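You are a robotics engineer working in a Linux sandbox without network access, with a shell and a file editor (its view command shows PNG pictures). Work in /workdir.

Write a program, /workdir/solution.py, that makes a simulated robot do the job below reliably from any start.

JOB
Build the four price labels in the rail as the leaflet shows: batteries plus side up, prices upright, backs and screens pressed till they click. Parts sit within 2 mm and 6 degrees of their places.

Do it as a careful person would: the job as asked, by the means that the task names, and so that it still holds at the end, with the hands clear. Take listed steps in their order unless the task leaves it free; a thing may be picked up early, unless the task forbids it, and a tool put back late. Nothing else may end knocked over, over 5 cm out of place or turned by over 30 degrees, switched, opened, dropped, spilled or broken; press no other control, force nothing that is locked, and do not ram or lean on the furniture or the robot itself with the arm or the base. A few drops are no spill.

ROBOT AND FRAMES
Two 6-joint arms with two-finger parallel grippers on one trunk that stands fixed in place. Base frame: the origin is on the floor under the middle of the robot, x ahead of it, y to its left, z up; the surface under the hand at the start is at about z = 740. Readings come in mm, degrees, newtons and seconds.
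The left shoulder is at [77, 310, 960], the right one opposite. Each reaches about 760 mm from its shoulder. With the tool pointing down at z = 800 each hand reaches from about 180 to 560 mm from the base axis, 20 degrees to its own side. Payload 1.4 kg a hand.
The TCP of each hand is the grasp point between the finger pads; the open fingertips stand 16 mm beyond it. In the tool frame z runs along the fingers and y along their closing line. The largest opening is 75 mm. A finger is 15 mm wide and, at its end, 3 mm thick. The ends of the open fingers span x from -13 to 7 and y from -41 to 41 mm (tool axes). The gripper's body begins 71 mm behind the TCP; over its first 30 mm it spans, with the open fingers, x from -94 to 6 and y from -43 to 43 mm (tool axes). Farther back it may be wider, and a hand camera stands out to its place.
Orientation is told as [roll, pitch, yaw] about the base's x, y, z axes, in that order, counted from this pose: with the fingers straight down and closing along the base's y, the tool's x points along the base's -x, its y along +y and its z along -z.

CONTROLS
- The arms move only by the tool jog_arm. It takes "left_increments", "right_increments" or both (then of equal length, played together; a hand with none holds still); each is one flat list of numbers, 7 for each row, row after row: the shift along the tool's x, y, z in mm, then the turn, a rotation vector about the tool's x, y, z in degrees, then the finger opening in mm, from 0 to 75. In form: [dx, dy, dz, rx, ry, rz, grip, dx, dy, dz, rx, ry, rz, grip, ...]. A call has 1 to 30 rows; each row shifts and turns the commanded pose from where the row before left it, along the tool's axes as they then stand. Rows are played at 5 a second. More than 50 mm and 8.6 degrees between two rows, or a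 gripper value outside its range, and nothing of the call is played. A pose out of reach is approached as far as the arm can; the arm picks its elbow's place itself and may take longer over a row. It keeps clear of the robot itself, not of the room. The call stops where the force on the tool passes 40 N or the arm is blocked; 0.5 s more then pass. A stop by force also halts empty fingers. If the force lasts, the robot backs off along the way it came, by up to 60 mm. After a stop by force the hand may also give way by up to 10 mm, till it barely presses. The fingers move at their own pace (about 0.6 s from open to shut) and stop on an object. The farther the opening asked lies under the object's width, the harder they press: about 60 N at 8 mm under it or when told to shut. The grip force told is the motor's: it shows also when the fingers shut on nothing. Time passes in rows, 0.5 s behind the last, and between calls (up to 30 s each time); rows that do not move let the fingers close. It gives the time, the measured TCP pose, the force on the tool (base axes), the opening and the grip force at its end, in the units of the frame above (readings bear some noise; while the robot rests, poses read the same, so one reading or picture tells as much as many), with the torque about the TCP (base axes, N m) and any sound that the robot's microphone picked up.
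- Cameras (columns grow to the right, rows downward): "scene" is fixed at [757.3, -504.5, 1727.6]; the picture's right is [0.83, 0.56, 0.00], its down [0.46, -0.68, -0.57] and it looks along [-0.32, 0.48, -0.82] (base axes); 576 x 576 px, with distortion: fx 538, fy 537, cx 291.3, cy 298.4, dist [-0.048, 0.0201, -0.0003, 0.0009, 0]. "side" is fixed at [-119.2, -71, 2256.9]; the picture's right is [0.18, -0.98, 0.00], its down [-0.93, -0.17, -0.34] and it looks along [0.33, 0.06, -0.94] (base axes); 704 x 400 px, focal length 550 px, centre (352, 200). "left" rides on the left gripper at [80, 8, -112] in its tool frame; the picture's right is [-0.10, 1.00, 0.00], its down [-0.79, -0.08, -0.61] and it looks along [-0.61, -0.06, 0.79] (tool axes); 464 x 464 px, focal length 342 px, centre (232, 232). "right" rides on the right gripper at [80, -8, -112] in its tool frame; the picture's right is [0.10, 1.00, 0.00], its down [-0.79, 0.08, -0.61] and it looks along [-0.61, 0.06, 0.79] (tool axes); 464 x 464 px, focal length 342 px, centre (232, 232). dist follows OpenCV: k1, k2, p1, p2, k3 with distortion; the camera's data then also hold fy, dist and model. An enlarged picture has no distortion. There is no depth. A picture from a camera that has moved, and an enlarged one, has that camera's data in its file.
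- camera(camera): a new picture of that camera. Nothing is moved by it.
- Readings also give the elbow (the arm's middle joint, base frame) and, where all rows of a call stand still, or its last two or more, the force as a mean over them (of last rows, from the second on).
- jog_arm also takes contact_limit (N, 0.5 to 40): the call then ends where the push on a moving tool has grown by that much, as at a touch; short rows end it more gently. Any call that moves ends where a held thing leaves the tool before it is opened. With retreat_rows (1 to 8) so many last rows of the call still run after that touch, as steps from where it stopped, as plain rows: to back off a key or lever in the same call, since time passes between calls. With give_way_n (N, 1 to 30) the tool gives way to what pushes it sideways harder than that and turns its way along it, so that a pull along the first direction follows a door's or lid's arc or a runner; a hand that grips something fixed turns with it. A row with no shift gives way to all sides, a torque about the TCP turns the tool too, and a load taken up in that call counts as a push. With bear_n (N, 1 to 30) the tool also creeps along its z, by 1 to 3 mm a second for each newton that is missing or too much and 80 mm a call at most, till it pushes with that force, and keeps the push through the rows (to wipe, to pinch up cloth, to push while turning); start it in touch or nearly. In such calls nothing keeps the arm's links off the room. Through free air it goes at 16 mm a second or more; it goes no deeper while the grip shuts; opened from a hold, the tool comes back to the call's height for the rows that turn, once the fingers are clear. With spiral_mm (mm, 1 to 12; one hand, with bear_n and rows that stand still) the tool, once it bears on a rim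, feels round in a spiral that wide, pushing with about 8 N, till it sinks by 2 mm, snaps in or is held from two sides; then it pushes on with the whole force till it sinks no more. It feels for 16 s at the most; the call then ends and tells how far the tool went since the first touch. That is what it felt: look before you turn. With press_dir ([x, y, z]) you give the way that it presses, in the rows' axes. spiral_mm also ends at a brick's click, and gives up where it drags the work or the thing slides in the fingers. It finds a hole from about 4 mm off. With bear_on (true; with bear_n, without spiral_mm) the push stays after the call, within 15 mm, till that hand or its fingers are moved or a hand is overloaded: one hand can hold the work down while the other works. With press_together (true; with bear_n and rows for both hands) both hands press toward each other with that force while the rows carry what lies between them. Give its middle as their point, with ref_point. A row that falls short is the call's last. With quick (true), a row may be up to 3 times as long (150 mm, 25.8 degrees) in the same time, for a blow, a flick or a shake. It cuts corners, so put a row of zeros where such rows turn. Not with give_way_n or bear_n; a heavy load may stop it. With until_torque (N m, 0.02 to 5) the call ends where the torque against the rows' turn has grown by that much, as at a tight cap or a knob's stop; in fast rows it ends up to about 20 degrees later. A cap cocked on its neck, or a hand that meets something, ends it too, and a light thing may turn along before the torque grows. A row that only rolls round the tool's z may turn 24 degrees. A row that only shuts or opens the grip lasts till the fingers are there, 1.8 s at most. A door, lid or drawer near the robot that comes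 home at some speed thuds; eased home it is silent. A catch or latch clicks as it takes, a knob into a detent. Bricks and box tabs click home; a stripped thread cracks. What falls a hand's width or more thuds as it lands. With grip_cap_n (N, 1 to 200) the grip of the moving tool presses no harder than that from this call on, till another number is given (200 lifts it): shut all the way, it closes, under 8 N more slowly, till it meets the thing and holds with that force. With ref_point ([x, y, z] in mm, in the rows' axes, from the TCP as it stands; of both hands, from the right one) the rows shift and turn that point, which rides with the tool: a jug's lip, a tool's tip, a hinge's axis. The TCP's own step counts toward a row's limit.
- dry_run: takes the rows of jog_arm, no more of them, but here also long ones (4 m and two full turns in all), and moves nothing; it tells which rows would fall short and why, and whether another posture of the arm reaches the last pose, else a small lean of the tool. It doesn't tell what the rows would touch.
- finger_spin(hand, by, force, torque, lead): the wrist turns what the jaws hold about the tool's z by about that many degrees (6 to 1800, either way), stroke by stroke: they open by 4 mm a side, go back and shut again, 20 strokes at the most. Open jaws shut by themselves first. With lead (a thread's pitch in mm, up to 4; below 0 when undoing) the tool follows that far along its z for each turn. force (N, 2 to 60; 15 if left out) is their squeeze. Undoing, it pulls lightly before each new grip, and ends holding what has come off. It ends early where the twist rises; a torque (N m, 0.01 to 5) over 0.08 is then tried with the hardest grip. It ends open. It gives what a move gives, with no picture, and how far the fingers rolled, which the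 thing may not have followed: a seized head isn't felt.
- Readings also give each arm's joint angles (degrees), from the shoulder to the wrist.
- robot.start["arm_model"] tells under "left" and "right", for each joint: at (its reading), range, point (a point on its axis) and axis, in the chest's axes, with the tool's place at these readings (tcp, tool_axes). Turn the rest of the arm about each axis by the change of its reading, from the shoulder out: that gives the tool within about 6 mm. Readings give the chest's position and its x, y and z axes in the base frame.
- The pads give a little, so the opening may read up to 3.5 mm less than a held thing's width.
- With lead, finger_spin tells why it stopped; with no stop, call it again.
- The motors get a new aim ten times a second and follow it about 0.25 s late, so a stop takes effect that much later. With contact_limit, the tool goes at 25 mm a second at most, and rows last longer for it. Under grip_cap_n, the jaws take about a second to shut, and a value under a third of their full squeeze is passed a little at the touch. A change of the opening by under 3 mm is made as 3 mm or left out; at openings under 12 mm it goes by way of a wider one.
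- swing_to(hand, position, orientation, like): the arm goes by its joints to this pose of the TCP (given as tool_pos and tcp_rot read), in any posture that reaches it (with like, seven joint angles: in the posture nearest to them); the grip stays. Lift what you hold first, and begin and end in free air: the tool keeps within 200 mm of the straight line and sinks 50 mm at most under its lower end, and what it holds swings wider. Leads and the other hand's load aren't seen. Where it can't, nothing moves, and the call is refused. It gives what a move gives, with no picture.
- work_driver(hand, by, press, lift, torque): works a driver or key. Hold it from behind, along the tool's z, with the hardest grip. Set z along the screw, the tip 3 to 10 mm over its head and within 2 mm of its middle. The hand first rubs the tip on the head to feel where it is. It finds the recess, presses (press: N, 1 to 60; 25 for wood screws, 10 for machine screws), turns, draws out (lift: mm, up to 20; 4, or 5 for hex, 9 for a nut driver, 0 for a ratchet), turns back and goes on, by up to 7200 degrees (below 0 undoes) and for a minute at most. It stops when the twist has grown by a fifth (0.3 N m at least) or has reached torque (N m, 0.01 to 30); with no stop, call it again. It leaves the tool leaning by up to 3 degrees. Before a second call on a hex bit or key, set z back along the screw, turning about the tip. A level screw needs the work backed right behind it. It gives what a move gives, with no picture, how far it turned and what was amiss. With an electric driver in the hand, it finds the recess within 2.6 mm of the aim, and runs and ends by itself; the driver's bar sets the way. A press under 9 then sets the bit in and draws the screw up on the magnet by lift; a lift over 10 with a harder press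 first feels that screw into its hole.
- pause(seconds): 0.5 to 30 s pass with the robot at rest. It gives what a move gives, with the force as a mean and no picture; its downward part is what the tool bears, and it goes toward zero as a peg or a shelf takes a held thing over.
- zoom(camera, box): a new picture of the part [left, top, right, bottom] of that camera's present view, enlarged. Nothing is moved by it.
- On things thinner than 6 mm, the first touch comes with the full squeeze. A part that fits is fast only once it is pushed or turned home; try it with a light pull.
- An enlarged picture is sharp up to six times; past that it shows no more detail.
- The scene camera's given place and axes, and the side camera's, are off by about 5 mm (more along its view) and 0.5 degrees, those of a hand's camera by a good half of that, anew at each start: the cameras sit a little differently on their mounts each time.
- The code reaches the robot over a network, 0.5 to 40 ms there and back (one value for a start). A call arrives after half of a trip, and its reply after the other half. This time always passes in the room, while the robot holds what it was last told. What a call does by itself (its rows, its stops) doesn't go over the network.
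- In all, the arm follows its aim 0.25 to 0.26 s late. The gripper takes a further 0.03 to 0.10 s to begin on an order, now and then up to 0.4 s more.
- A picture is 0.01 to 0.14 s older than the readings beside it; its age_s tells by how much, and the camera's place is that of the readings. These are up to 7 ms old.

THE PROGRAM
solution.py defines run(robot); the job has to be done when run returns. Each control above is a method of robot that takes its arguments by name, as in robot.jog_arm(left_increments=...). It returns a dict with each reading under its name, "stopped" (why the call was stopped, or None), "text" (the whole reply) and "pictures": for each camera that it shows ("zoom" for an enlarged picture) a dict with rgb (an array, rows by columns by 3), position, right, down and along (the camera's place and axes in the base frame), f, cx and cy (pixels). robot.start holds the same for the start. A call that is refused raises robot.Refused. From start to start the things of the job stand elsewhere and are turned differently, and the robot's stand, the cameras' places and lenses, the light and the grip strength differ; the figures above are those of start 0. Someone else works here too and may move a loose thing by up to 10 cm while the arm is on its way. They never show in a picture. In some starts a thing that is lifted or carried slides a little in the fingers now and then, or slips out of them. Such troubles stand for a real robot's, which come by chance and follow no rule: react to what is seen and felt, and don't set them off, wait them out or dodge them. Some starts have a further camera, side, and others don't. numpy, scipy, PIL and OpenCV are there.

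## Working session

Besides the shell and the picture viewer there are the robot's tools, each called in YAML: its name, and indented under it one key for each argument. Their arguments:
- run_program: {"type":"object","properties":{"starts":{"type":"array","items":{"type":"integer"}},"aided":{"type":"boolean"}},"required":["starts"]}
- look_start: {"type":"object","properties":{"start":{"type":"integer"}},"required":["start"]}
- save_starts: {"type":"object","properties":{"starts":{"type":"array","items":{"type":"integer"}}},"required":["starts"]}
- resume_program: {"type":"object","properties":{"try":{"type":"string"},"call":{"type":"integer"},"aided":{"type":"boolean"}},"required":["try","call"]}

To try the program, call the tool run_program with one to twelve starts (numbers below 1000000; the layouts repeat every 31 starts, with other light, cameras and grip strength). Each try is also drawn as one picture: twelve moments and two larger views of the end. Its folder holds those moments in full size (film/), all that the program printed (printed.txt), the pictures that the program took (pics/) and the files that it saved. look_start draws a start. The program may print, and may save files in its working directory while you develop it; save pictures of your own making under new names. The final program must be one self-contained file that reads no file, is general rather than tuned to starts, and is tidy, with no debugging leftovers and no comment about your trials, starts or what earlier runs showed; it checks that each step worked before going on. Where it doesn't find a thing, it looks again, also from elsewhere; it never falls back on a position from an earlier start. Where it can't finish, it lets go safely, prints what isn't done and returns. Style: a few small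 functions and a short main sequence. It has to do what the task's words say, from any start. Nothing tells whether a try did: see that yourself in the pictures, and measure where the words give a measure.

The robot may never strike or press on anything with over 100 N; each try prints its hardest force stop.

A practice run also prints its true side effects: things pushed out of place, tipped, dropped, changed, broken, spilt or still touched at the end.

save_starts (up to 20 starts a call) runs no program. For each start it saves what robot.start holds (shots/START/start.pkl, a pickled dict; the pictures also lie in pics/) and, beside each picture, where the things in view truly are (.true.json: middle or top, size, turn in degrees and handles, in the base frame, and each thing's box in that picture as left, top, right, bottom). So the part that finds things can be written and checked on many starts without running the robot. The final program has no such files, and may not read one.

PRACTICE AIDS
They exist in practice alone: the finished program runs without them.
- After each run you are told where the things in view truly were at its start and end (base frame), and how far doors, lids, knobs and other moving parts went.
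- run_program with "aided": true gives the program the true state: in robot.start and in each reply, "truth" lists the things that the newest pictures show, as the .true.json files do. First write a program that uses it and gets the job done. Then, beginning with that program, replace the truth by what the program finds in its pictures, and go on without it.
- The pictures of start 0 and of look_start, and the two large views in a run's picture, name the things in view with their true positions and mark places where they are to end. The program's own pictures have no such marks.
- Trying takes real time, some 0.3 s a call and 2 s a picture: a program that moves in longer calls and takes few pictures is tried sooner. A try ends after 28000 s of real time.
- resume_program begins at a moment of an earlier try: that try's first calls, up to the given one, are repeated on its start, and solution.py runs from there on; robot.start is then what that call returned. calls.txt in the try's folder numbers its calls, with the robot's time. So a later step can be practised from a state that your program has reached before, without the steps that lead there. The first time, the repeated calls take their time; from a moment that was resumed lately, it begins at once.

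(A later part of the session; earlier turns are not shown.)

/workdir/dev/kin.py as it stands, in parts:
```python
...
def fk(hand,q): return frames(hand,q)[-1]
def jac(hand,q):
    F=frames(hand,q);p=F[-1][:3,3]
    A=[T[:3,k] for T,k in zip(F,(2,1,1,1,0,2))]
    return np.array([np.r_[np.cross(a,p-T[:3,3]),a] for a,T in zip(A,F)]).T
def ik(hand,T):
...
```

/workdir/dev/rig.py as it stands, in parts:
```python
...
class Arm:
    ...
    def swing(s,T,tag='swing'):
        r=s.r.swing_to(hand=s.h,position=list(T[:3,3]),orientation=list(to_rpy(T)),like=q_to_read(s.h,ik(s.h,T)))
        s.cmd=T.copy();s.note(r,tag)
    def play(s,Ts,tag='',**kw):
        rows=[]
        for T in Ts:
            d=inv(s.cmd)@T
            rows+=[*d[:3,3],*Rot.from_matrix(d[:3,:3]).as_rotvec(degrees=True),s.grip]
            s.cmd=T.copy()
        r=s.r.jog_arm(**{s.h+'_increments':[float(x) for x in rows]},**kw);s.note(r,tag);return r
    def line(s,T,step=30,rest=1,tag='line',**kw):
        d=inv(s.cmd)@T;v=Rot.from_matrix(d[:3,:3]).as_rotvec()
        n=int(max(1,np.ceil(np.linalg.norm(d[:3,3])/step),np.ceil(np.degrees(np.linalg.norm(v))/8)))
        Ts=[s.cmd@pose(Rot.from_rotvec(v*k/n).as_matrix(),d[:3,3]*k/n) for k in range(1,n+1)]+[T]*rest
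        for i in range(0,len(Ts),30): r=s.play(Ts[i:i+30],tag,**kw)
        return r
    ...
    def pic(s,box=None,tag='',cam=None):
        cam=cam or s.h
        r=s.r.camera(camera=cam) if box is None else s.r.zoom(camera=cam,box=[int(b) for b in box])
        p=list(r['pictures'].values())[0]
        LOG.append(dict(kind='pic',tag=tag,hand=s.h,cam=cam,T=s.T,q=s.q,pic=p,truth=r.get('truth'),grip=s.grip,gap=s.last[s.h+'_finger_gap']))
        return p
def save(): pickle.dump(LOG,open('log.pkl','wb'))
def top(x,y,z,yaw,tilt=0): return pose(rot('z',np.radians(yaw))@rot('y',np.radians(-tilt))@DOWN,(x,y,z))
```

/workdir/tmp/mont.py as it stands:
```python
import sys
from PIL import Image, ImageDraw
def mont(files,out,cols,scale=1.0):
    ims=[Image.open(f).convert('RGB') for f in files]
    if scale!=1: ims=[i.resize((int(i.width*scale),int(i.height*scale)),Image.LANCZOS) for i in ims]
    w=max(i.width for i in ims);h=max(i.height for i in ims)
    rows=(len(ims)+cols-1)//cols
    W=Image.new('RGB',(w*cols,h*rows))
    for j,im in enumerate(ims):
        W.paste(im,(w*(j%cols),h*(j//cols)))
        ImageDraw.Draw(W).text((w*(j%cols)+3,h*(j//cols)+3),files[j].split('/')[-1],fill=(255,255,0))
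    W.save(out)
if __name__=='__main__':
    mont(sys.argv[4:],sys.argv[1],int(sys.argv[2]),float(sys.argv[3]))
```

View /workdir/tmp/m.png

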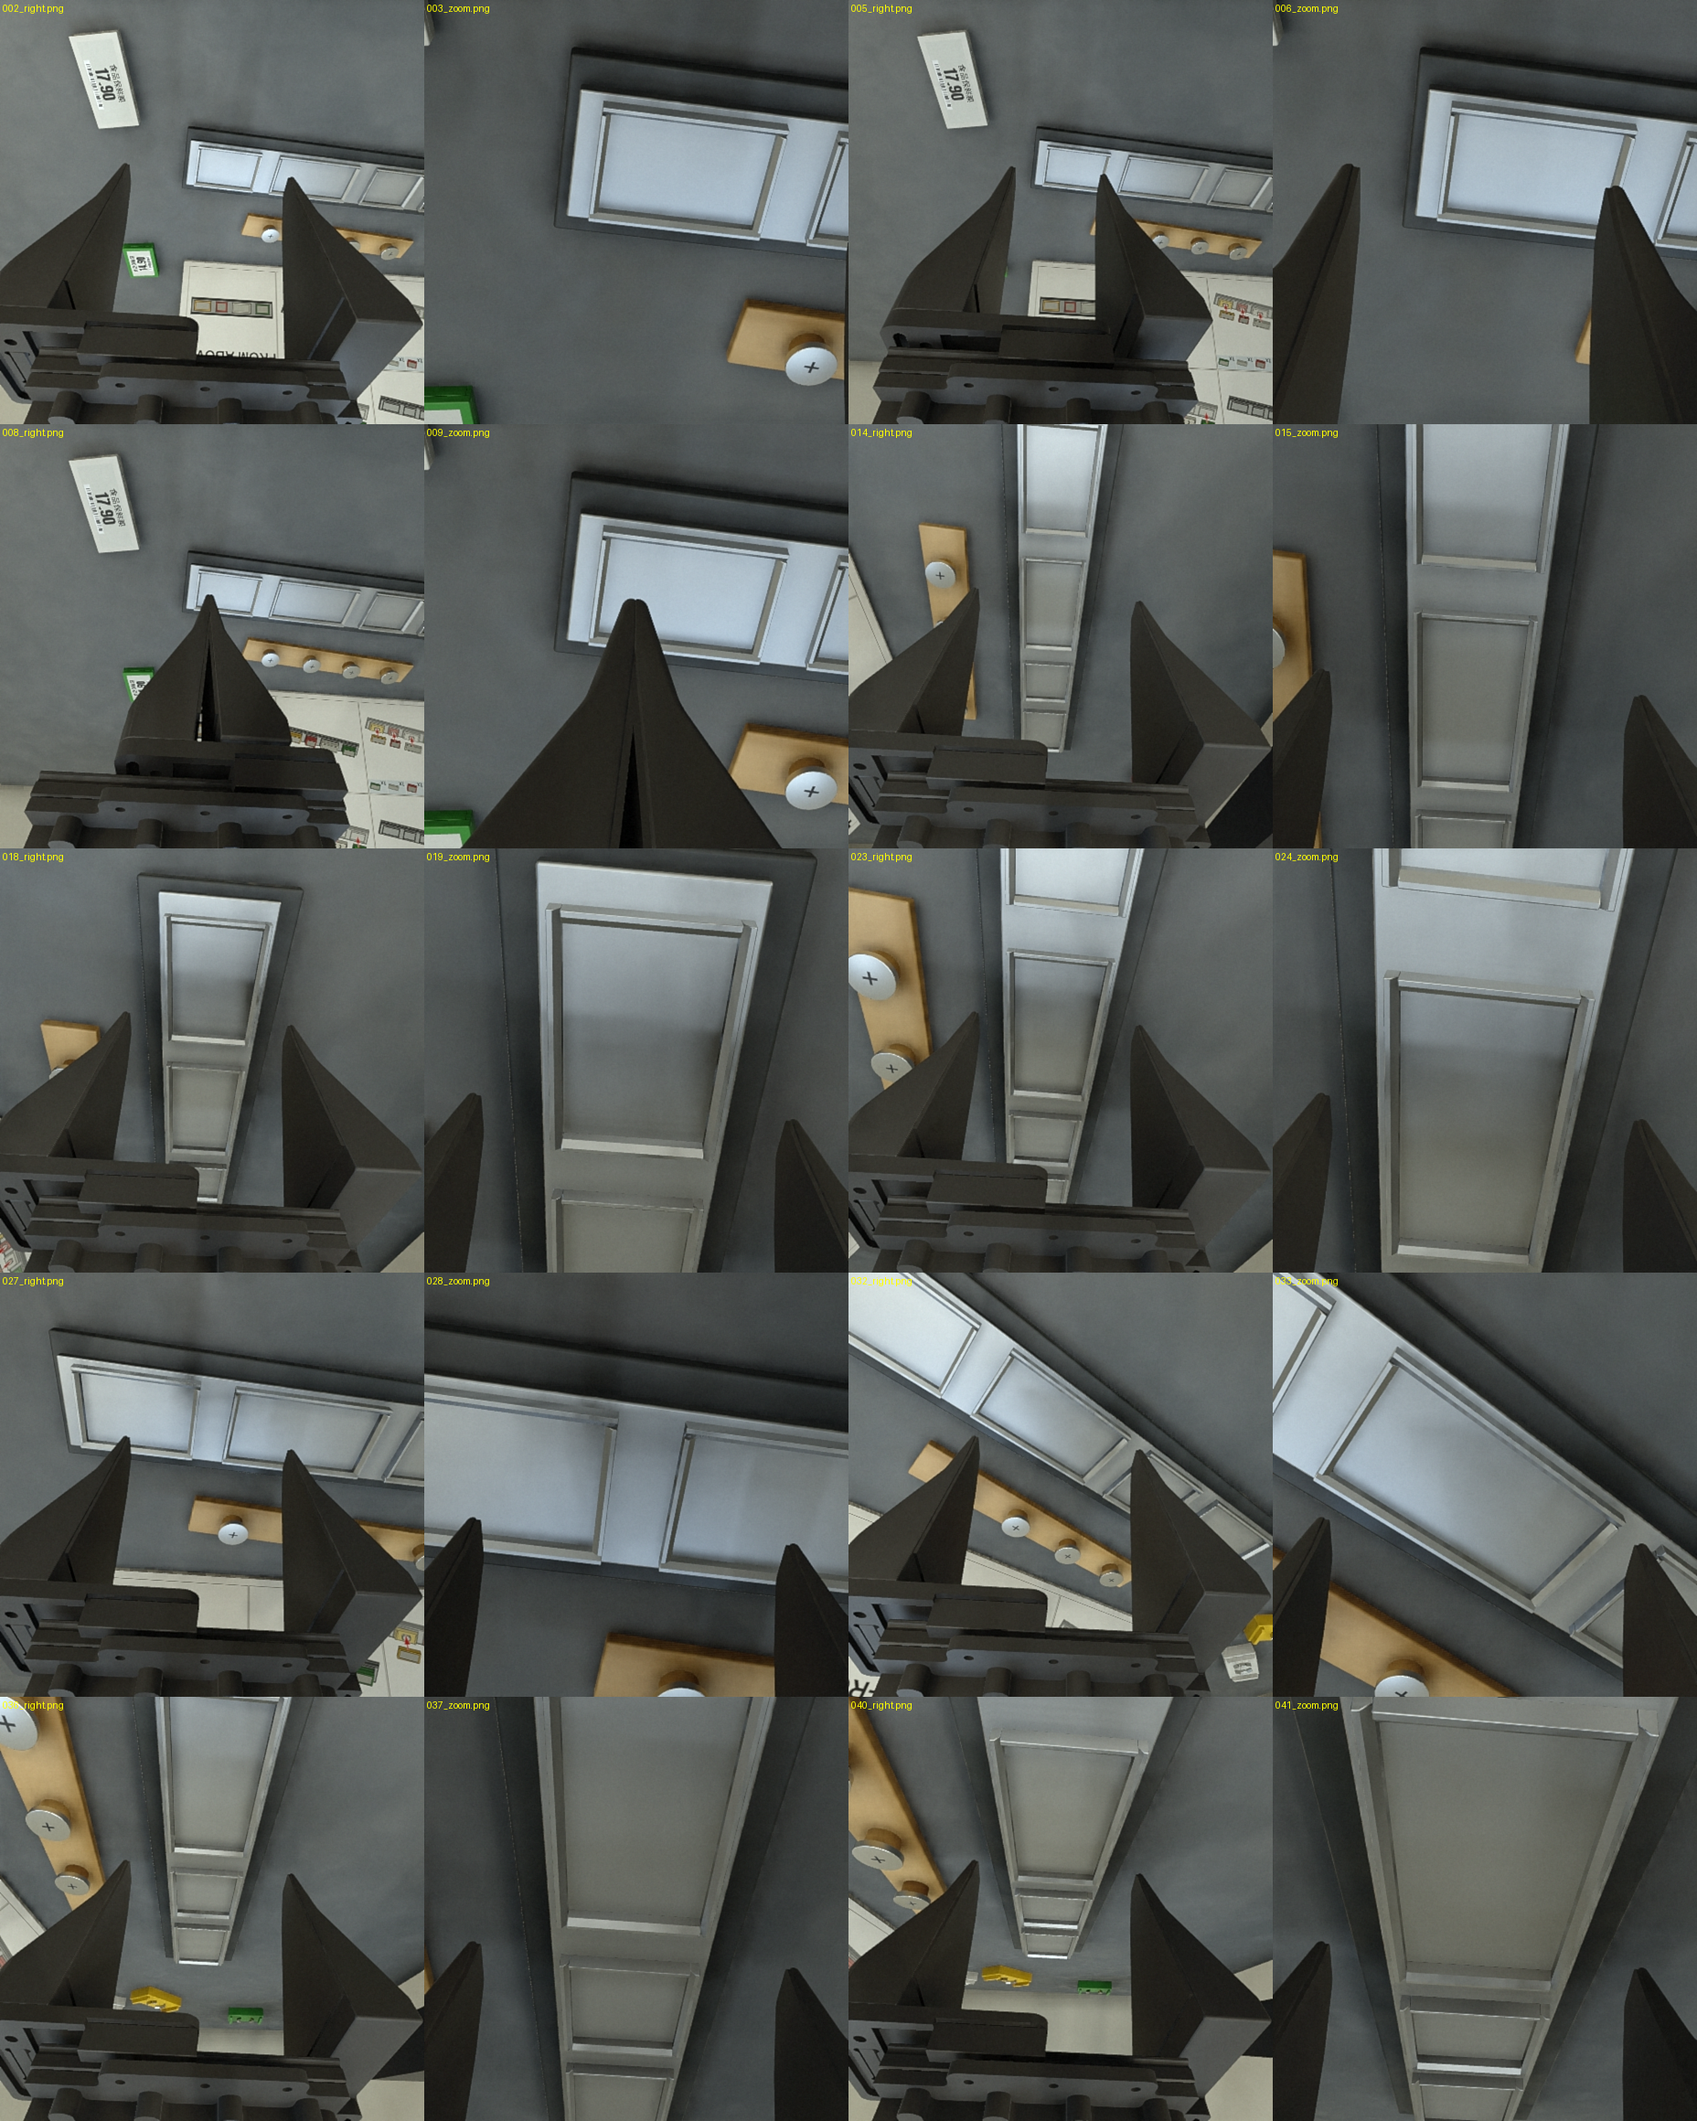

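View /workdir/tmp/m2.png

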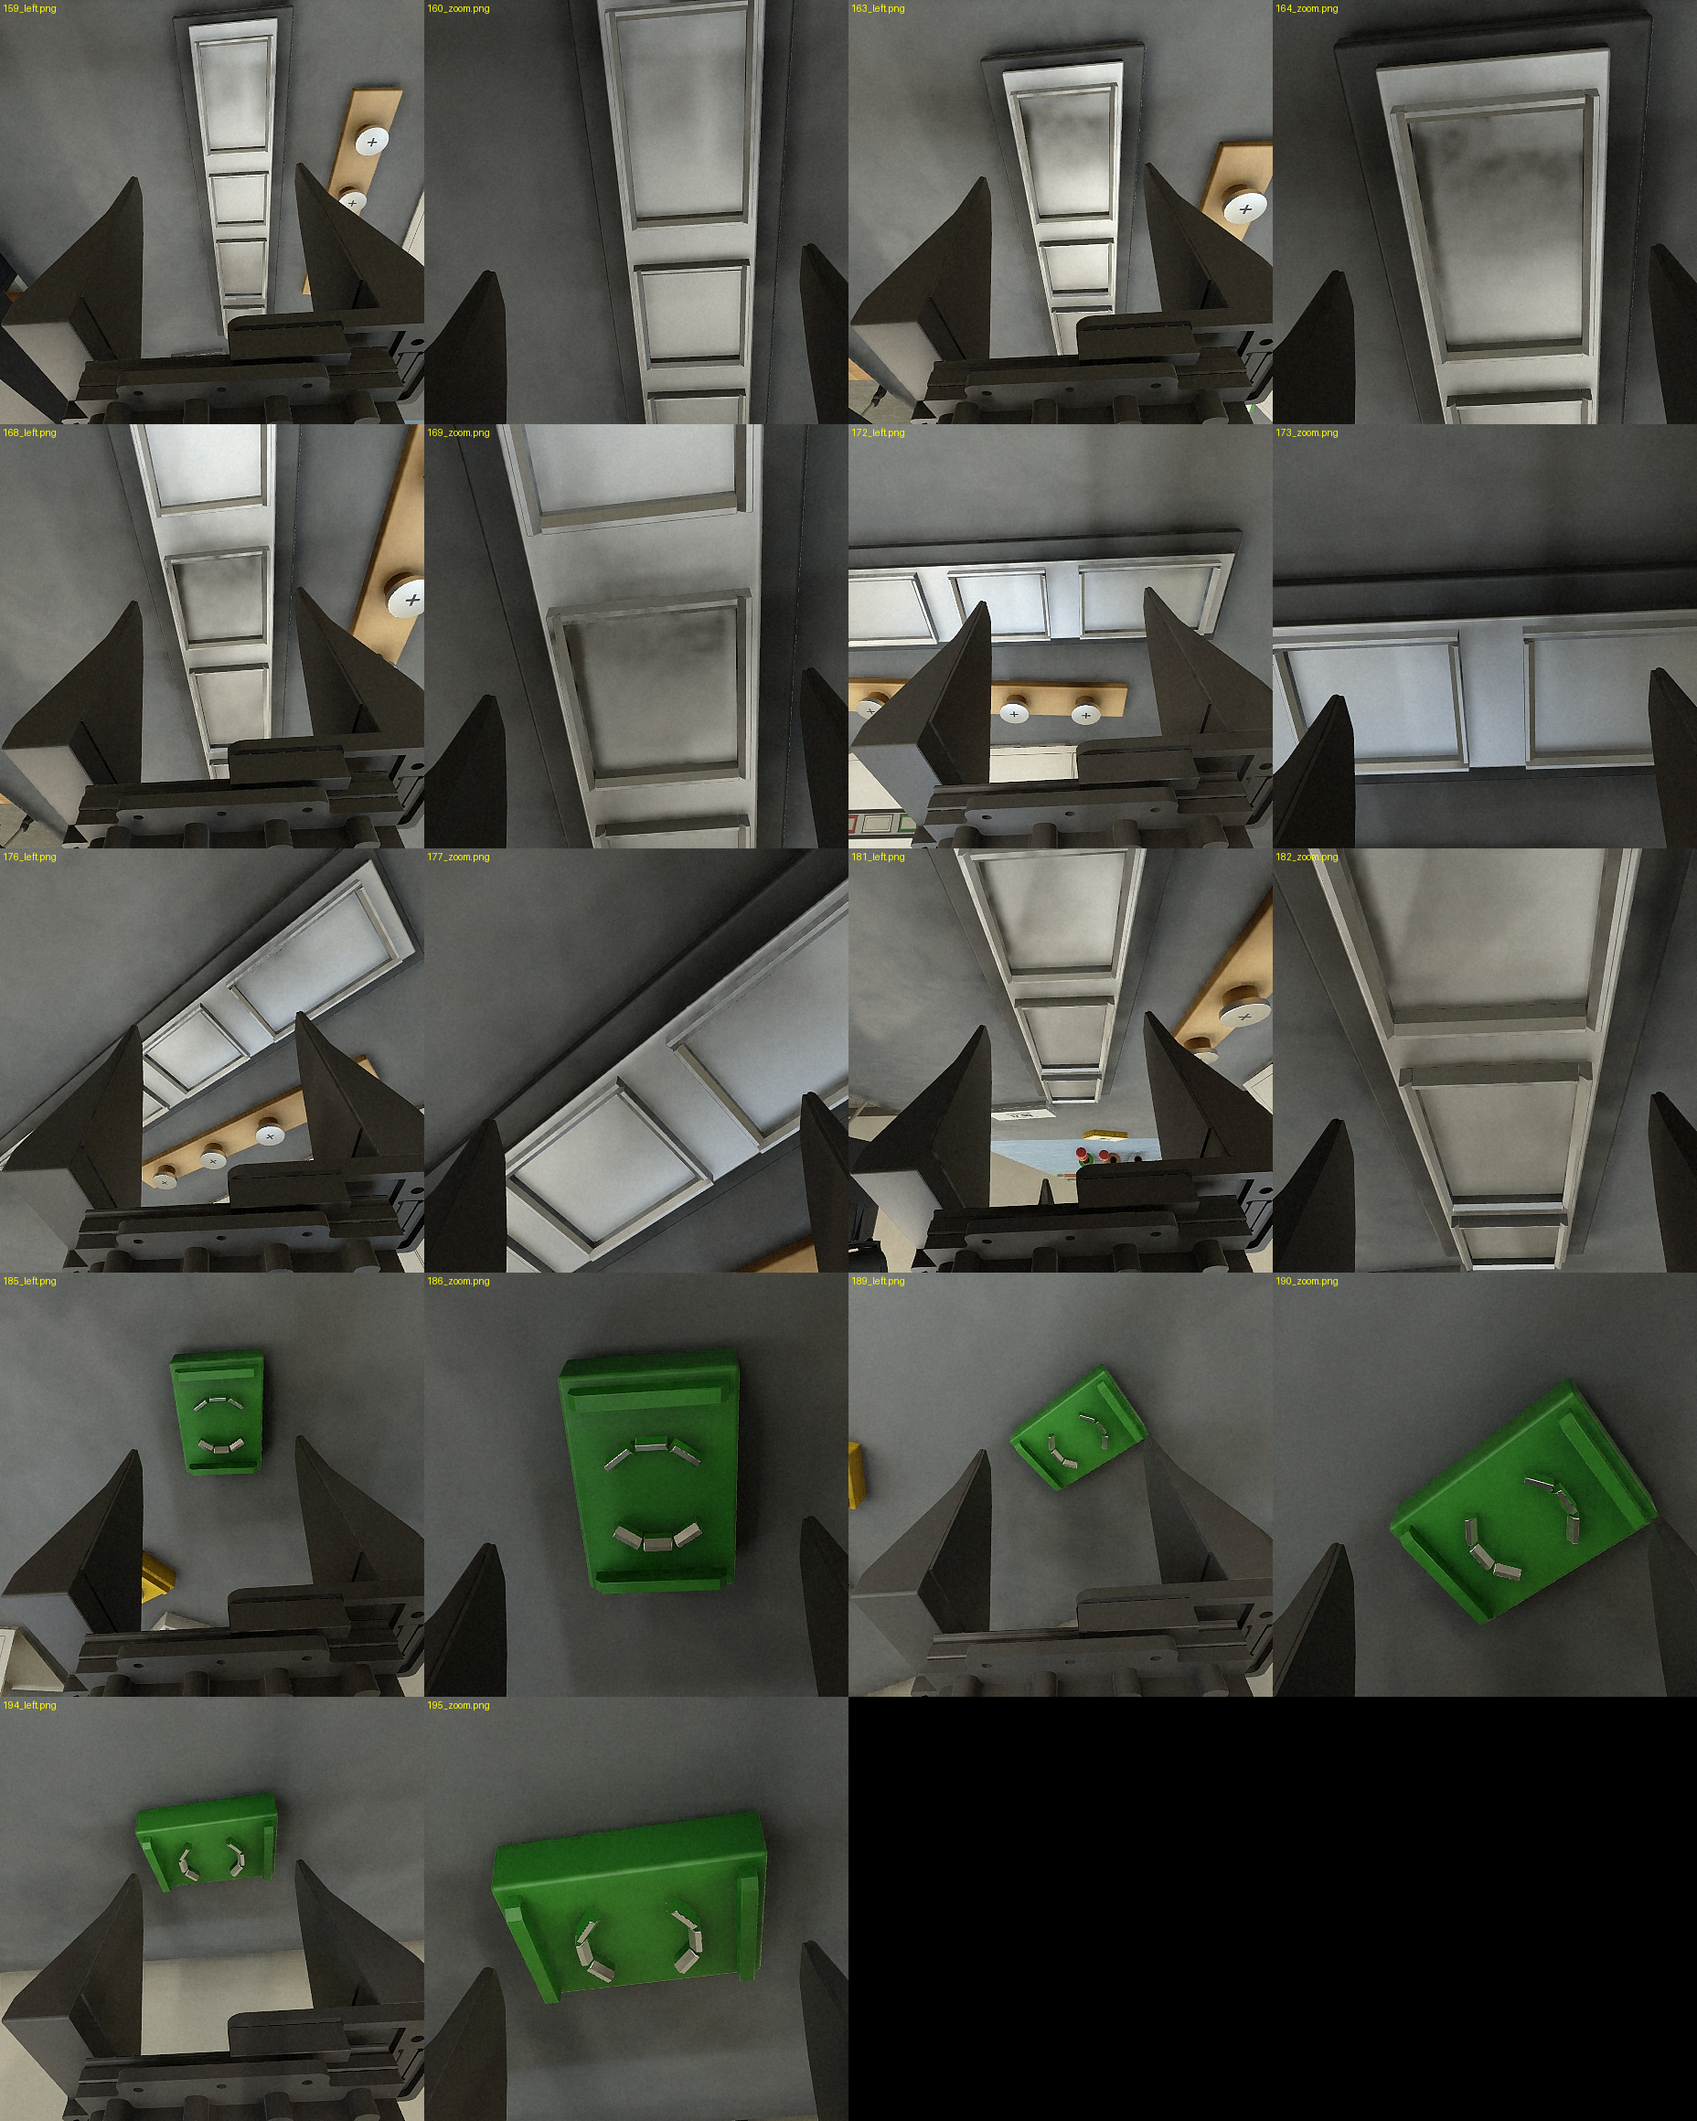

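```bash
cd /workdir; cat > tmp/an1.py <<'E'
import sys;sys.path.insert(0,'/workdir/dev')
from rig import *
L=pickle.load(open('runs/005_start0/log.pkl','rb'))
X=[];Y=[]
for e in L:
    if e['kind']!='move' or e['tag']=='grip':continue
    h=e['hand'];q=ik(h,e['T']);qc=ik(h,e['cmd']);r=e['r']
    F=np.r_[r[h+'_contact_force'],np.array(r[h+'_wrist_torque'])*1000]
    tau=jac(h,q).T@F/1000
    if e['tag'][0]=='j':
        j=int(e['tag'][1]); print(e['tag'],'cmd %.2f q %.2f'%(np.degrees(qc[j]),np.degrees(q[j])),np.degrees(qc-q),tau)
    elif e['tag']=='line': print(h,np.degrees(q),np.degrees(qc-q),tau,e['T'][:3,3]-e['cmd'][:3,3])
    if e['tag']!='swing':X.append(qc-q);Y.append(tau)
X=np.array(X);Y=np.array(Y)
for j in range(6): print(j,np.polyfit(X[:,j],Y[:,j],1),np.corrcoef(X[:,j],Y[:,j])[0,1])
E
python3 tmp/an1.py
```

```text
right [ 38.6   43.12  67.15  69.73   0.14 -47.9 ] [ 0.11  0.92 -0.72 -0.2  -0.14 -0.39] [-0.14  0.68  1.82  1.54 -0.04  0.26] [-1.9 -2.8  3.9]
right [ 35.86  44.58  82.96  51.87   0.22 -50.84] [-0.23  0.53  0.54 -0.48 -0.22 -0.53] [ 0.14 -0.89 -1.15 -0.55  0.02 -0.04] [1.3 2.5 5.9]
right [ 43.28  57.34  61.44  60.44   0.08 -44.42] [-0.21  1.43 -1.16  0.5  -0.08  0.48] [ 0.02  1.67  3.29  2.62 -0.07  0.3 ] [-0.5  1.2  6.4]
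right [33.03 49.08 70.6  60.6   0.06 32.53] [ 0.03 -1.41  1.01  0.12 -0.06  0.53] [-0.4  -1.15 -2.42 -1.85  0.1   0.11] [ 2.5  0.7 -6.4]
right [40.6  57.51 51.85 69.84  0.05 10.9 ] [-0.18  1.28 -0.85  0.37 -0.05 -0.48] [ 0.01  1.59  3.33  2.97  0.03 -0.04] [-0.7  1.6  6.3]
right [ 40.59  47.54  72.72  46.83 -13.79 -44.34] [-0.3  -1.34  0.87 -0.63 -0.63 -0.59] [ 0.22 -0.94 -2.49 -1.93 -0.06 -0.15] [-1.7 -0.1 -7.1]
right [ 37.82  44.83  87.27  28.68 -21.47 -44.73] [-0.26 -1.42  0.59 -0.52 -0.85 -0.6 ] [-0.21 -0.61 -2.42 -1.77  0.16 -0.18] [-2.3 -1.8 -9.5]
right [ 13.41  28.56  99.55  51.61  -0.43 -45.99] [ 0.27 -0.9   0.78  0.39  0.43 -0.33] [-0.18 -0.73 -1.83 -1.22  0.1  -0.12] [ 4.2  0.8 -2.8]
j0 cmd 14.08 q 13.74 [ 0.34 -0.86  0.7   0.44  0.43 -0.46] [-0.21 -0.48 -1.65 -1.24  0.1  -0.16]
j0 cmd 14.48 q 14.15 [ 0.33 -0.86  0.71  0.43  0.29 -0.37] [-0.31 -0.19 -1.32 -1.1   0.09 -0.14]
j0 cmd 14.88 q 14.34 [ 0.54 -0.92  0.73  0.11  0.35 -0.36] [-0.17 -0.12 -0.93 -0.79  0.05 -0.09]
j0 cmd 15.28 q 14.90 [ 0.38 -0.87  0.71  0.16  0.28 -0.42] [-0.11 -0.47 -1.55 -1.13  0.1  -0.19]
j0 cmd 15.68 q 15.33 [ 0.35 -0.79  0.53  0.25  0.28 -0.35] [ 0.1  -0.5  -1.85 -1.33 -0.02 -0.17]
j0 cmd 15.28 q 15.22 [ 0.06 -0.83  0.5   0.26  0.35 -0.34] [ 0.08 -0.7  -2.25 -1.61 -0.04 -0.14]
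j0 cmd 14.88 q 15.06 [-0.18 -0.87  0.56  0.17  0.28 -0.38] [ 0.49 -0.27 -1.5  -1.2  -0.28 -0.04]
j0 cmd 14.48 q 14.98 [-0.5  -0.85  0.53  0.17  0.28 -0.4 ] [ 0.69 -0.14 -0.98 -0.8  -0.37 -0.01]
j0 cmd 14.08 q 14.65 [-0.57 -0.9   0.61  0.15  0.28 -0.37] [ 0.56 -0.17 -1.01 -0.8  -0.31  0.  ]
j0 cmd 13.68 q 14.14 [-0.46 -0.78  0.42  0.21  0.28 -0.36] [ 0.48 -0.34 -1.32 -0.99 -0.3  -0.05]
j0 cmd 13.28 q 13.75 [-0.48 -0.84  0.49  0.2   0.28 -0.37] [ 0.31 -0.3  -1.47 -1.14 -0.12 -0.12]
j0 cmd 12.88 q 13.41 [-0.53 -0.84  0.51  0.18  0.28 -0.43] [ 0.44 -0.22 -1.03 -0.83 -0.24 -0.03]
j0 cmd 12.48 q 12.94 [-0.46 -0.82  0.51  0.17  0.28 -0.36] [ 0.48 -0.24 -0.9  -0.66 -0.31  0.01]
j0 cmd 12.88 q 13.02 [-0.14 -0.81  0.49  0.17  0.28 -0.34] [ 0.08 -0.17 -1.17 -0.98 -0.1  -0.07]
j0 cmd 13.28 q 13.24 [ 0.04 -0.8   0.45  0.2   0.28 -0.36] [-0.03 -0.16 -0.76 -0.57  0.   -0.06]
j0 cmd 13.68 q 13.32 [ 0.36 -0.8   0.46  0.2   0.28 -0.44] [-0.25 -0.43 -1.44 -1.07  0.15 -0.12]
j1 cmd 28.06 q 28.44 [ 0.36 -0.38  0.43  0.14  0.35 -0.24] [-0.46 -0.05 -0.57 -0.53  0.17 -0.02]
j1 cmd 28.46 q 28.44 [ 0.36  0.02  0.38  0.19  0.35 -0.24] [-0.24 -0.76 -1.48 -0.84  0.12 -0.09]
j1 cmd 28.86 q 28.48 [ 0.34  0.38  0.37  0.17  0.28 -0.26] [-0.48 -0.13 -0.17 -0.09  0.21 -0.04]
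j1 cmd 29.26 q 28.52 [ 0.3   0.74  0.38  0.12  0.21 -0.3 ] [-0.29  0.07  0.63  0.49  0.08  0.06]
j1 cmd 29.66 q 28.56 [ 0.32  1.1   0.42  0.13  0.35 -0.28] [-0.22 -0.48 -0.08  0.22  0.09  0.06]
j1 cmd 29.26 q 28.53 [ 0.3   0.73  0.38  0.07  0.28 -0.3 ] [-0.34 -0.11  0.67  0.66  0.1   0.12]
j1 cmd 28.86 q 28.54 [ 0.29  0.32  0.38  0.07  0.28 -0.31] [-0.42 -0.45 -0.32 -0.01  0.2  -0.01]
j1 cmd 28.46 q 28.52 [ 0.27 -0.07  0.41  0.02  0.28 -0.33] [-0.   -0.44 -0.66 -0.33  0.01 -0.05]
j1 cmd 28.06 q 28.49 [ 0.25 -0.43  0.39  0.09  0.21 -0.35] [ 0.21 -0.29 -1.14 -0.87 -0.08 -0.13]
j1 cmd 27.66 q 28.48 [ 0.26 -0.82  0.39 -0.    0.27 -0.24] [-0.35  0.19 -0.21 -0.31  0.08 -0.03]
j1 cmd 27.26 q 28.35 [ 0.23 -1.09  0.19  0.21  0.28 -0.27] [-0.31  0.02 -1.3  -1.22  0.16 -0.16]
j1 cmd 26.86 q 28.04 [ 0.23 -1.18  0.2   0.18  0.28 -0.27] [ 0.1   0.12 -1.01 -1.04 -0.08 -0.06]
j1 cmd 26.46 q 27.83 [ 0.25 -1.37  0.31  0.14  0.29 -0.25] [ 0.05 -0.08 -1.11 -1.   -0.06 -0.08]
j1 cmd 26.86 q 27.85 [ 0.22 -0.99  0.31  0.15  0.29 -0.28] [-0.4  -0.16 -1.19 -0.97  0.19 -0.12]
j1 cmd 27.26 q 27.89 [ 0.19 -0.63  0.36  0.08  0.22 -0.31] [-0.1  -0.14 -1.13 -0.95  0.01 -0.13]
j1 cmd 27.66 q 27.84 [ 0.23 -0.18  0.24  0.08  0.29 -0.27] [-0.13  0.19  0.33  0.12 -0.02  0.05]
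j2 cmd 100.73 q 100.07 [ 0.21 -0.22  0.66  0.09  0.29 -0.29] [ 0.01 -0.59 -1.45 -0.95  0.01 -0.09]
j2 cmd 101.13 q 100.37 [ 0.15 -0.22  0.76  0.04  0.21 -0.35] [ 0.01 -0.68 -1.58 -1.    0.04 -0.12]
j2 cmd 101.53 q 100.84 [ 0.17 -0.21  0.69  0.01  0.27 -0.33] [-0.25 -0.72 -1.69 -1.07  0.16 -0.15]
j2 cmd 101.93 q 101.27 [ 0.16 -0.11  0.66  0.05  0.26 -0.25] [-0.17 -0.33 -1.2  -0.88  0.05 -0.07]
j2 cmd 102.33 q 101.48 [ 0.16 -0.21  0.85 -0.06  0.26 -0.25] [-0.1  -0.67 -1.73 -1.15  0.03 -0.1 ]
j2 cmd 101.93 q 101.59 [ 0.17 -0.22  0.34 -0.22  0.25 -0.24] [-0.16  0.26  0.79  0.51 -0.01  0.06]
j2 cmd 101.53 q 101.63 [ 0.13 -0.18 -0.1  -0.15  0.18 -0.28] [-0.68  0.14  0.42  0.26  0.27  0.  ]
j2 cmd 101.13 q 101.61 [ 0.15 -0.17 -0.48 -0.1   0.25 -0.25] [-0.23  0.72  1.12  0.53 -0.05  0.1 ]
j2 cmd 100.73 q 101.48 [ 0.14 -0.26 -0.75 -0.15  0.25 -0.27] [-0.13  0.76  1.32  0.69 -0.11  0.14]
j2 cmd 100.33 q 101.18 [ 0.14 -0.2  -0.85 -0.02  0.19 -0.26] [-0.13  0.43  0.64  0.29 -0.02  0.07]
j2 cmd 99.93 q 100.32 [ 0.13 -0.26 -0.39 -0.17  0.27 -0.26] [-0.22  0.75  1.3   0.68 -0.02  0.15]
j2 cmd 99.53 q 100.42 [ 0.14 -0.17 -0.89 -0.03  0.28 -0.26] [ 0.01  0.88  1.3   0.57 -0.15  0.16]
j2 cmd 99.13 q 100.31 [ 0.14 -0.13 -1.18 -0.04  0.28 -0.26] [-0.26  0.59  0.94  0.47 -0.01  0.07]
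j2 cmd 99.53 q 100.30 [ 0.14 -0.13 -0.76 -0.06  0.28 -0.26] [-0.45  0.83  0.93  0.32  0.07  0.04]
j2 cmd 99.93 q 100.29 [ 0.12 -0.13 -0.36 -0.06  0.28 -0.27] [ 0.01  0.33  0.48  0.18 -0.1   0.05]
j2 cmd 100.33 q 100.24 [ 0.09 -0.18  0.09 -0.13  0.21 -0.31] [-0.37 -0.13 -0.56 -0.43  0.16 -0.09]
j3 cmd 52.41 q 52.50 [ 0.11 -0.22  0.15 -0.1   0.27 -0.19] [-0.25  0.31  0.57  0.26  0.06  0.07]
j3 cmd 52.81 q 52.51 [ 0.11 -0.19  0.13  0.29  0.27 -0.19] [-0.09 -0.3  -1.09 -0.8   0.06 -0.13]
j3 cmd 53.21 q 52.56 [ 0.08 -0.14 -0.03  0.65  0.27 -0.22] [-0.39  0.01 -0.67 -0.65  0.12 -0.05]
j3 cmd 53.61 q 53.32 [ 0.1  -0.22  0.12  0.28  0.26 -0.21] [ 0.13 -0.37 -0.64 -0.35 -0.06 -0.07]
j3 cmd 54.01 q 53.48 [ 0.09 -0.19  0.1   0.53  0.25 -0.22] [-0.11  0.09 -0.22 -0.28  0.01 -0.01]
j3 cmd 53.61 q 53.64 [ 0.06 -0.14  0.07 -0.03  0.25 -0.25] [-0.07 -0.29 -0.6  -0.43  0.07 -0.02]
j3 cmd 53.21 q 53.46 [ 0.08 -0.07 -0.03 -0.25  0.25 -0.22] [-0.06 -0.17 -0.37 -0.2  -0.01  0.  ]
j3 cmd 52.81 q 53.46 [ 0.07 -0.08 -0.03 -0.66  0.25 -0.24] [-0.27  0.35  0.86  0.58  0.05  0.06]
j3 cmd 52.41 q 53.12 [ 0.08 -0.11 -0.05 -0.71  0.26 -0.22] [-0.15  0.3   0.42  0.22  0.03  0.07]
j3 cmd 52.01 q 53.07 [ 0.1  -0.25  0.18 -1.07  0.26 -0.2 ] [-0.46  0.08  0.4   0.34  0.17  0.08]
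j3 cmd 51.61 q 52.79 [ 0.1  -0.16  0.09 -1.18  0.27 -0.2 ] [-0.32  0.36  0.48  0.23  0.1   0.06]
j3 cmd 51.21 q 52.57 [ 0.08 -0.2   0.19 -1.36  0.27 -0.22] [-0.16  0.57  0.93  0.51 -0.03  0.11]
j3 cmd 50.81 q 51.59 [ 0.05 -0.25  0.18 -0.78  0.22 -0.26] [-0.07 -0.16 -0.12  0.04 -0.02 -0.02]
j3 cmd 51.21 q 51.29 [ 0.04 -0.14  0.05 -0.08  0.22 -0.26] [ 0.04 -0.08 -0.43 -0.33 -0.1   0.02]
j3 cmd 51.61 q 51.28 [ 0.04 -0.12  0.02  0.33  0.22 -0.26] [-0.12 -0.27 -0.83 -0.55  0.02 -0.06]
j3 cmd 52.01 q 51.43 [ 0.04 -0.14  0.05  0.57  0.22 -0.27] [-0.04 -0.17 -0.7  -0.55 -0.01 -0.03]
j4 cmd 0.40 q -0.08 [ 0.   -0.12  0.04  0.58  0.48 -0.3 ] [ 0.17 -0.52 -1.26 -0.84 -0.1  -0.09]
j4 cmd 0.80 q -0.08 [ 0.08 -0.11 -0.01  0.61  0.88 -0.22] [-0.2  -0.07 -0.43 -0.35  0.01 -0.  ]
j4 cmd 1.20 q 0.70 [ 0.03 -0.15  0.06  0.25  0.5  -0.27] [-0.46  0.31  0.52  0.23  0.07  0.07]
j4 cmd 1.60 q 0.99 [ 0.05 -0.13  0.07  0.21  0.61 -0.25] [ 0.03  0.22 -0.13 -0.29 -0.09  0.  ]
j4 cmd 2.00 q 1.27 [ 0.03 -0.13  0.01  0.28  0.73 -0.26] [-0.39 -0.13 -0.28 -0.21  0.09 -0.01]
j4 cmd 1.60 q 1.27 [ 0.03 -0.13  0.01  0.28  0.33 -0.26] [-0.11  0.08 -0.2  -0.27 -0.   -0.  ]
j4 cmd 1.20 q 1.20 [ 0.05 -0.07 -0.06  0.37  0.   -0.25] [-0.12 -0.14 -0.54 -0.42  0.07 -0.1 ]
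j4 cmd 0.80 q 1.13 [ 0.06 -0.12 -0.    0.29 -0.33 -0.24] [ 0.25  0.26 -0.53 -0.66 -0.11 -0.04]
j4 cmd 0.40 q 1.13 [-0.03 -0.11 -0.    0.27 -0.73 -0.22] [-0.06 -0.19 -0.14 -0.02  0.12 -0.02]
j4 cmd 0.00 q 0.63 [ 0.03 -0.06 -0.09  0.23 -0.63 -0.27] [-0.32  0.28  0.3   0.04  0.2  -0.02]
j4 cmd -0.40 q -0.00 [ 0.06 -0.06 -0.06  0.26 -0.4  -0.24] [-0.14 -0.36 -1.3  -0.97  0.14 -0.09]
j4 cmd -0.80 q -0.00 [-0.03 -0.06 -0.07  0.27 -0.8  -0.23] [ 0.03 -0.17 -0.6  -0.4   0.04 -0.04]
j4 cmd -1.20 q -0.49 [ 0.   -0.12  0.05 -0.   -0.71 -0.3 ] [-0.87  0.57  0.85  0.38  0.41 -0.04]
j4 cmd -0.80 q -0.49 [ 0.08 -0.11  0.05 -0.02 -0.31 -0.22] [ 0.04  0.45  0.98  0.54 -0.02  0.08]
j4 cmd -0.40 q -0.35 [-0.01 -0.15  0.1  -0.02 -0.05 -0.21] [-0.08 -0.16 -0.42 -0.28  0.02  0.01]
j4 cmd 0.00 q -0.28 [ 0.01 -0.09  0.    0.08  0.28 -0.29] [-0.23  0.16 -0.11 -0.19  0.07 -0.04]
j5 cmd -45.92 q -46.00 [-0.02 -0.1   0.01  0.08  0.28  0.08] [-0.1  -0.38 -1.17 -0.79  0.05 -0.11]
j5 cmd -45.52 q -45.89 [-0.03 -0.1   0.01  0.08  0.28  0.37] [-0.03 -0.31 -0.72 -0.43  0.05 -0.11]
j5 cmd -45.12 q -45.28 [-0.04 -0.09  0.01  0.09  0.28  0.16] [-0.27 -0.5  -0.83 -0.42  0.17 -0.17]
j5 cmd -44.72 q -45.19 [-0.04 -0.1  -0.02  0.11  0.28  0.46] [-0.12 -0.26 -0.68 -0.43  0.02 -0.13]
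j5 cmd -44.32 q -44.70 [-0.02 -0.09 -0.02  0.11  0.28  0.38] [ 0.2   0.06 -0.61 -0.6  -0.18 -0.1 ]
j5 cmd -44.72 q -44.67 [-0.05 -0.08 -0.03  0.12  0.28 -0.05] [-0.05 -0.38 -0.63 -0.32 -0.01 -0.09]
j5 cmd -45.12 q -44.68 [-0.04 -0.08 -0.04  0.12  0.28 -0.44] [-0.4  -0.02 -0.27 -0.21  0.11  0.01]
j5 cmd -45.52 q -44.68 [-0.04 -0.08 -0.04  0.12  0.28 -0.84] [ 0.15  0.08  0.   -0.02 -0.14  0.02]
j5 cmd -45.92 q -44.98 [-0.04 -0.08 -0.04  0.12  0.28 -0.94] [-0.13 -0.14 -0.66 -0.51 -0.02 -0.02]
j5 cmd -46.32 q -45.37 [-0.05 -0.07 -0.05  0.12  0.28 -0.95] [ 0.15 -0.24 -0.48 -0.29 -0.11 -0.03]
j5 cmd -46.72 q -45.87 [-0.05 -0.07 -0.05  0.12  0.28 -0.85] [ 0.02  0.01 -0.28 -0.27 -0.11  0.03]
j5 cmd -47.12 q -46.17 [-0.06 -0.07 -0.05  0.12  0.28 -0.96] [-0.15 -0.14 -0.4  -0.28  0.02  0.  ]
j5 cmd -47.52 q -46.54 [-0.08 -0.07 -0.06  0.12  0.28 -0.98] [ 0.07 -0.29 -0.64 -0.37 -0.06  0.  ]
j5 cmd -47.12 q -46.65 [-0.07 -0.07 -0.05  0.12  0.28 -0.47] [-0.01 -0.12 -0.17 -0.09 -0.05  0.02]
j5 cmd -46.72 q -46.70 [-0.03 -0.06 -0.07  0.12  0.28 -0.03] [-0.4  -0.22 -0.77 -0.53  0.17 -0.12]
j5 cmd -46.32 q -46.57 [-0.05 -0.06 -0.07  0.12  0.28  0.25] [-0.51 -0.15 -0.48 -0.33  0.3  -0.16]
left [-21.95  27.75  92.84  60.29   0.2   70.75] [ 0.14  0.67 -0.95 -0.61 -0.2   0.44] [ 0.55  1.04  2.56  1.75 -0.03 -0.34] [-7.1  1.1  0.4]
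left [-20.55  35.1  100.23  44.61   0.19  72.25] [ 0.28  0.41  0.28 -0.63 -0.19  0.48] [-0.04 -0.22 -0.1   0.07  0.01 -0.08] [-0.7 -2.4  3.5]
left [-32.27  42.05  90.4   46.56   0.15  61.52] [ 0.22  1.27 -1.1   0.82 -0.15 -0.57] [ 0.14  0.97  2.44  1.67  0.05 -0.25] [-0.3 -1.9  4.2]
left [-21.38  38.46  90.3   52.34   0.2  -20.78] [ 0.04 -1.04 -0.76  0.7  -0.2  -0.56] [-0.28  0.88  0.36 -0.25  0.04  0.06] [-4.1  1.1 -9.3]
left [-25.31  38.48  89.82  52.77   0.15  13.69] [-0.19 -0.7  -0.9   0.53 -0.15  0.81] [ 0.3   0.92  1.47  0.75 -0.08 -0.12] [-4.4  2.3 -7.6]
left [-28.06  38.42  97.68  31.45  25.99  60.88] [-0.22 -1.32  0.71 -0.8   0.89  0.5 ] [ 0.7  -0.11 -1.67 -1.29 -0.39  0.17] [-0.3  4.8 -7.4]
left [34.12 37.56 98.75 44.01  0.51 31.52] [-0.18 -1.57  0.94  0.32 -0.51 -0.59] [ 0.35 -0.58 -2.07 -1.58 -0.13  0.26] [ 2.6  1.8 -6.7]
left [ 39.92  37.44  98.97  44.19   0.42 -19.18] [ 0.14 -0.71 -0.58  0.69 -0.42 -0.76] [-0.3   0.39  0.18 -0.13  0.13  0.02] [-1.4 -3.2 -6.2]
left [ 33.92  25.6  121.13  20.09 -19.89 -53.17] [-0.43 -1.16  0.38 -0.46 -0.74 -0.7 ] [ 0.12 -0.04 -1.41 -0.95 -0.02 -0.  ] [-3.1 -1.2 -5.8]
0 [-41.76  -0.04] -0.5538681123683481
1 [19.98  0.06] 0.40011356950344196
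2 [-110.71   -0.17] -0.8107224261523857
3 [-13.07  -0.3 ] -0.10372543069874401
4 [-4.84  0.03] -0.2038296391321174
5 [-1.09 -0.03] -0.05577001218632925
```

```bash
cd /workdir; cat > solution.py <<'E'
import sys; sys.path.insert(0,'/workdir/dev')
from rig import *
def dither(A,T,amp,n,hold=1,tag=''):
    q0=ik(A.h,T);Ts=[]
    for k in range(n):
        a=np.radians(amp)*(1-0.75*k/(n-1))*(-1)**k
        Ts+=[fk(A.h,q0+a)]*hold
    A.play(Ts+[T],tag=tag)
    return np.degrees(q0-A.q),A.T[:3,3]-T[:3,3]
def run(robot):
    R=Arm(robot,'right');L=Arm(robot,'left')
    rng=np.random.default_rng(0)
    try:
        R.swing(top(400,-100,850,85));R.line(R.cmd,rest=3)
        base=np.array([0.9,2.0,1.6,1.8,1.5,1.4])
        for name,amp,n,hold in [('a',base,12,1),('b',base*1.6,12,1),('c',base,8,2),('d',base*1.3,24,1),('e',base*np.array([1,1,-1,1,1,1])*1.3,14,1),('f',base*1.3,14,2)]:
            E=[]
            for i in range(8):
                T=top(400+rng.normal()*6,-100+rng.normal()*6,850+rng.normal()*6,85+rng.normal()*2)
                R.line(T,rest=0)
                E.append(np.concatenate(dither(R,T,amp,n,hold,name)))
            print(name,'mean',np.mean(E,0),'std',np.std(E,0))
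        R.swing(top(412,-90,790,87));R.line(R.cmd,rest=2)
        for b in ([160,40,240,120],[240,40,320,120],[160,160,240,240],[220,160,300,240]): R.pic(b)
        R.swing(top(440,-90,800,20));R.line(R.cmd,rest=2)
        R.pic()
        for b in ([130,40,230,140],[260,60,360,160],[130,120,230,220],[240,140,340,240]): R.pic(b)
    finally: save()
E
```

```text
(no output)
```

run_program:
  starts: [0]
  aided: true

```text
start 0: the program crashed; ended at 3 s after 4 calls; force stops 0; side effects: none; picture: runs/006_start0/film.png
truly, at the start (base frame, mm): label rail middle [418.0, 57.0, 751.0], turned 87.0 degrees; coin battery middle [527.0, 159.0, 759.0], turned -96.0 degrees; coin battery middle [520.0, 99.0, 759.0], turned -96.0 degrees; coin battery middle [514.0, 39.0, 759.0], turned -96.0 degrees; coin battery middle [508.0, -20.0, 759.0], turned -96.0 degrees; green label back middle [339.0, 515.0, 751.0], turned 3.0 degrees; green label screen middle [590.0, -199.0, 746.0], turned -173.0 degrees; white label back middle [596.0, 484.0, 751.0], turned -120.0 degrees; white label screen middle [331.0, -222.0, 746.0], turned 10.0 degrees; red label back middle [261.0, 327.0, 751.0], turned 90.0 degrees; red label screen middle [197.0, -284.0, 746.0], turned -62.0 degrees; yellow label back middle [498.0, 431.0, 751.0], turned 129.0 degrees; yellow label screen middle [450.0, -437.0, 746.0], turned 150.0 degrees; battery board middle [517.0, 69.0, 748.0], turned -96.0 degrees; leaflet middle [686.0, 74.0, 873.0], turned -91.0 degrees
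truly, at the end (base frame, mm): label rail middle [418.0, 57.0, 751.0], turned 87.0 degrees; coin battery middle [527.0, 159.0, 759.0], turned -96.0 degrees; coin battery middle [520.0, 99.0, 759.0], turned -96.0 degrees; coin battery middle [514.0, 39.0, 759.0], turned -96.0 degrees; coin battery middle [508.0, -20.0, 759.0], turned -96.0 degrees; green label back middle [339.0, 515.0, 751.0], turned 3.0 degrees; green label screen middle [590.0, -199.0, 746.0], turned -173.0 degrees; white label back middle [596.0, 484.0, 751.0], turned -120.0 degrees; white label screen middle [331.0, -222.0, 746.0], turned 10.0 degrees; red label back middle [261.0, 327.0, 751.0], turned 90.0 degrees; red label screen middle [197.0, -284.0, 746.0], turned -62.0 degrees; yellow label back middle [498.0, 431.0, 751.0], turned 129.0 degrees; yellow label screen middle [450.0, -437.0, 746.0], turned 150.0 degrees; battery board middle [517.0, 69.0, 748.0], turned -96.0 degrees; leaflet middle [686.0, 74.0, 873.0], turned -91.0 degrees
Traceback (most recent call last):
  File "solution.py", line 21, in run
    E.append(np.concatenate(dither(R,T,amp,n,hold,name)))
                            ~~~~~~^^^^^^^^^^^^^^^^^^^^^
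  File "solution.py", line 8, in dither
    A.play(Ts+[T],tag=tag)
    ~~~~~~^^^^^^^^^^^^^^^^
  File "/workdir/dev/rig.py", line 24, in play
    r=s.r.jog_arm(**{s.h+'_increments':[float(x) for x in rows]},**kw);s.note(r,tag);return r
Refused: row 2 steps farther than a row can; nothing moved
```

```bash
cd /workdir; d=$(ls -d runs/* | tail -1); cat $d/printed.txt; ls $d/pics | wc -l; python3 tmp/mont.py tmp/m.png 3 1.3 $(ls $d/pics/*.png | tail -n +5 | head -20)
```

```text
Traceback (most recent call last):
  File "solution.py", line 21, in run
    E.append(np.concatenate(dither(R,T,amp,n,hold,name)))
                            ~~~~~~^^^^^^^^^^^^^^^^^^^^^
  File "solution.py", line 8, in dither
    A.play(Ts+[T],tag=tag)
    ~~~~~~^^^^^^^^^^^^^^^^
  File "/workdir/dev/rig.py", line 24, in play
    r=s.r.jog_arm(**{s.h+'_increments':[float(x) for x in rows]},**kw);s.note(r,tag);return r
Refused: row 2 steps farther than a row can; nothing moved
8
Traceback (most recent call last):
  File "/workdir/tmp/mont.py", line 14, in <module>
    mont(sys.argv[4:],sys.argv[1],int(sys.argv[2]),float(sys.argv[3]))
    ~~~~^^^^^^^^^^^^^^^^^^^^^^^^^^^^^^^^^^^^^^^^^^^^^^^^^^^^^^^^^^^^^^
  File "/workdir/tmp/mont.py", line 6, in mont
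    w=max(i.width for i in ims);h=max(i.height for i in ims)
ValueError: max() iterable argument is empty
```

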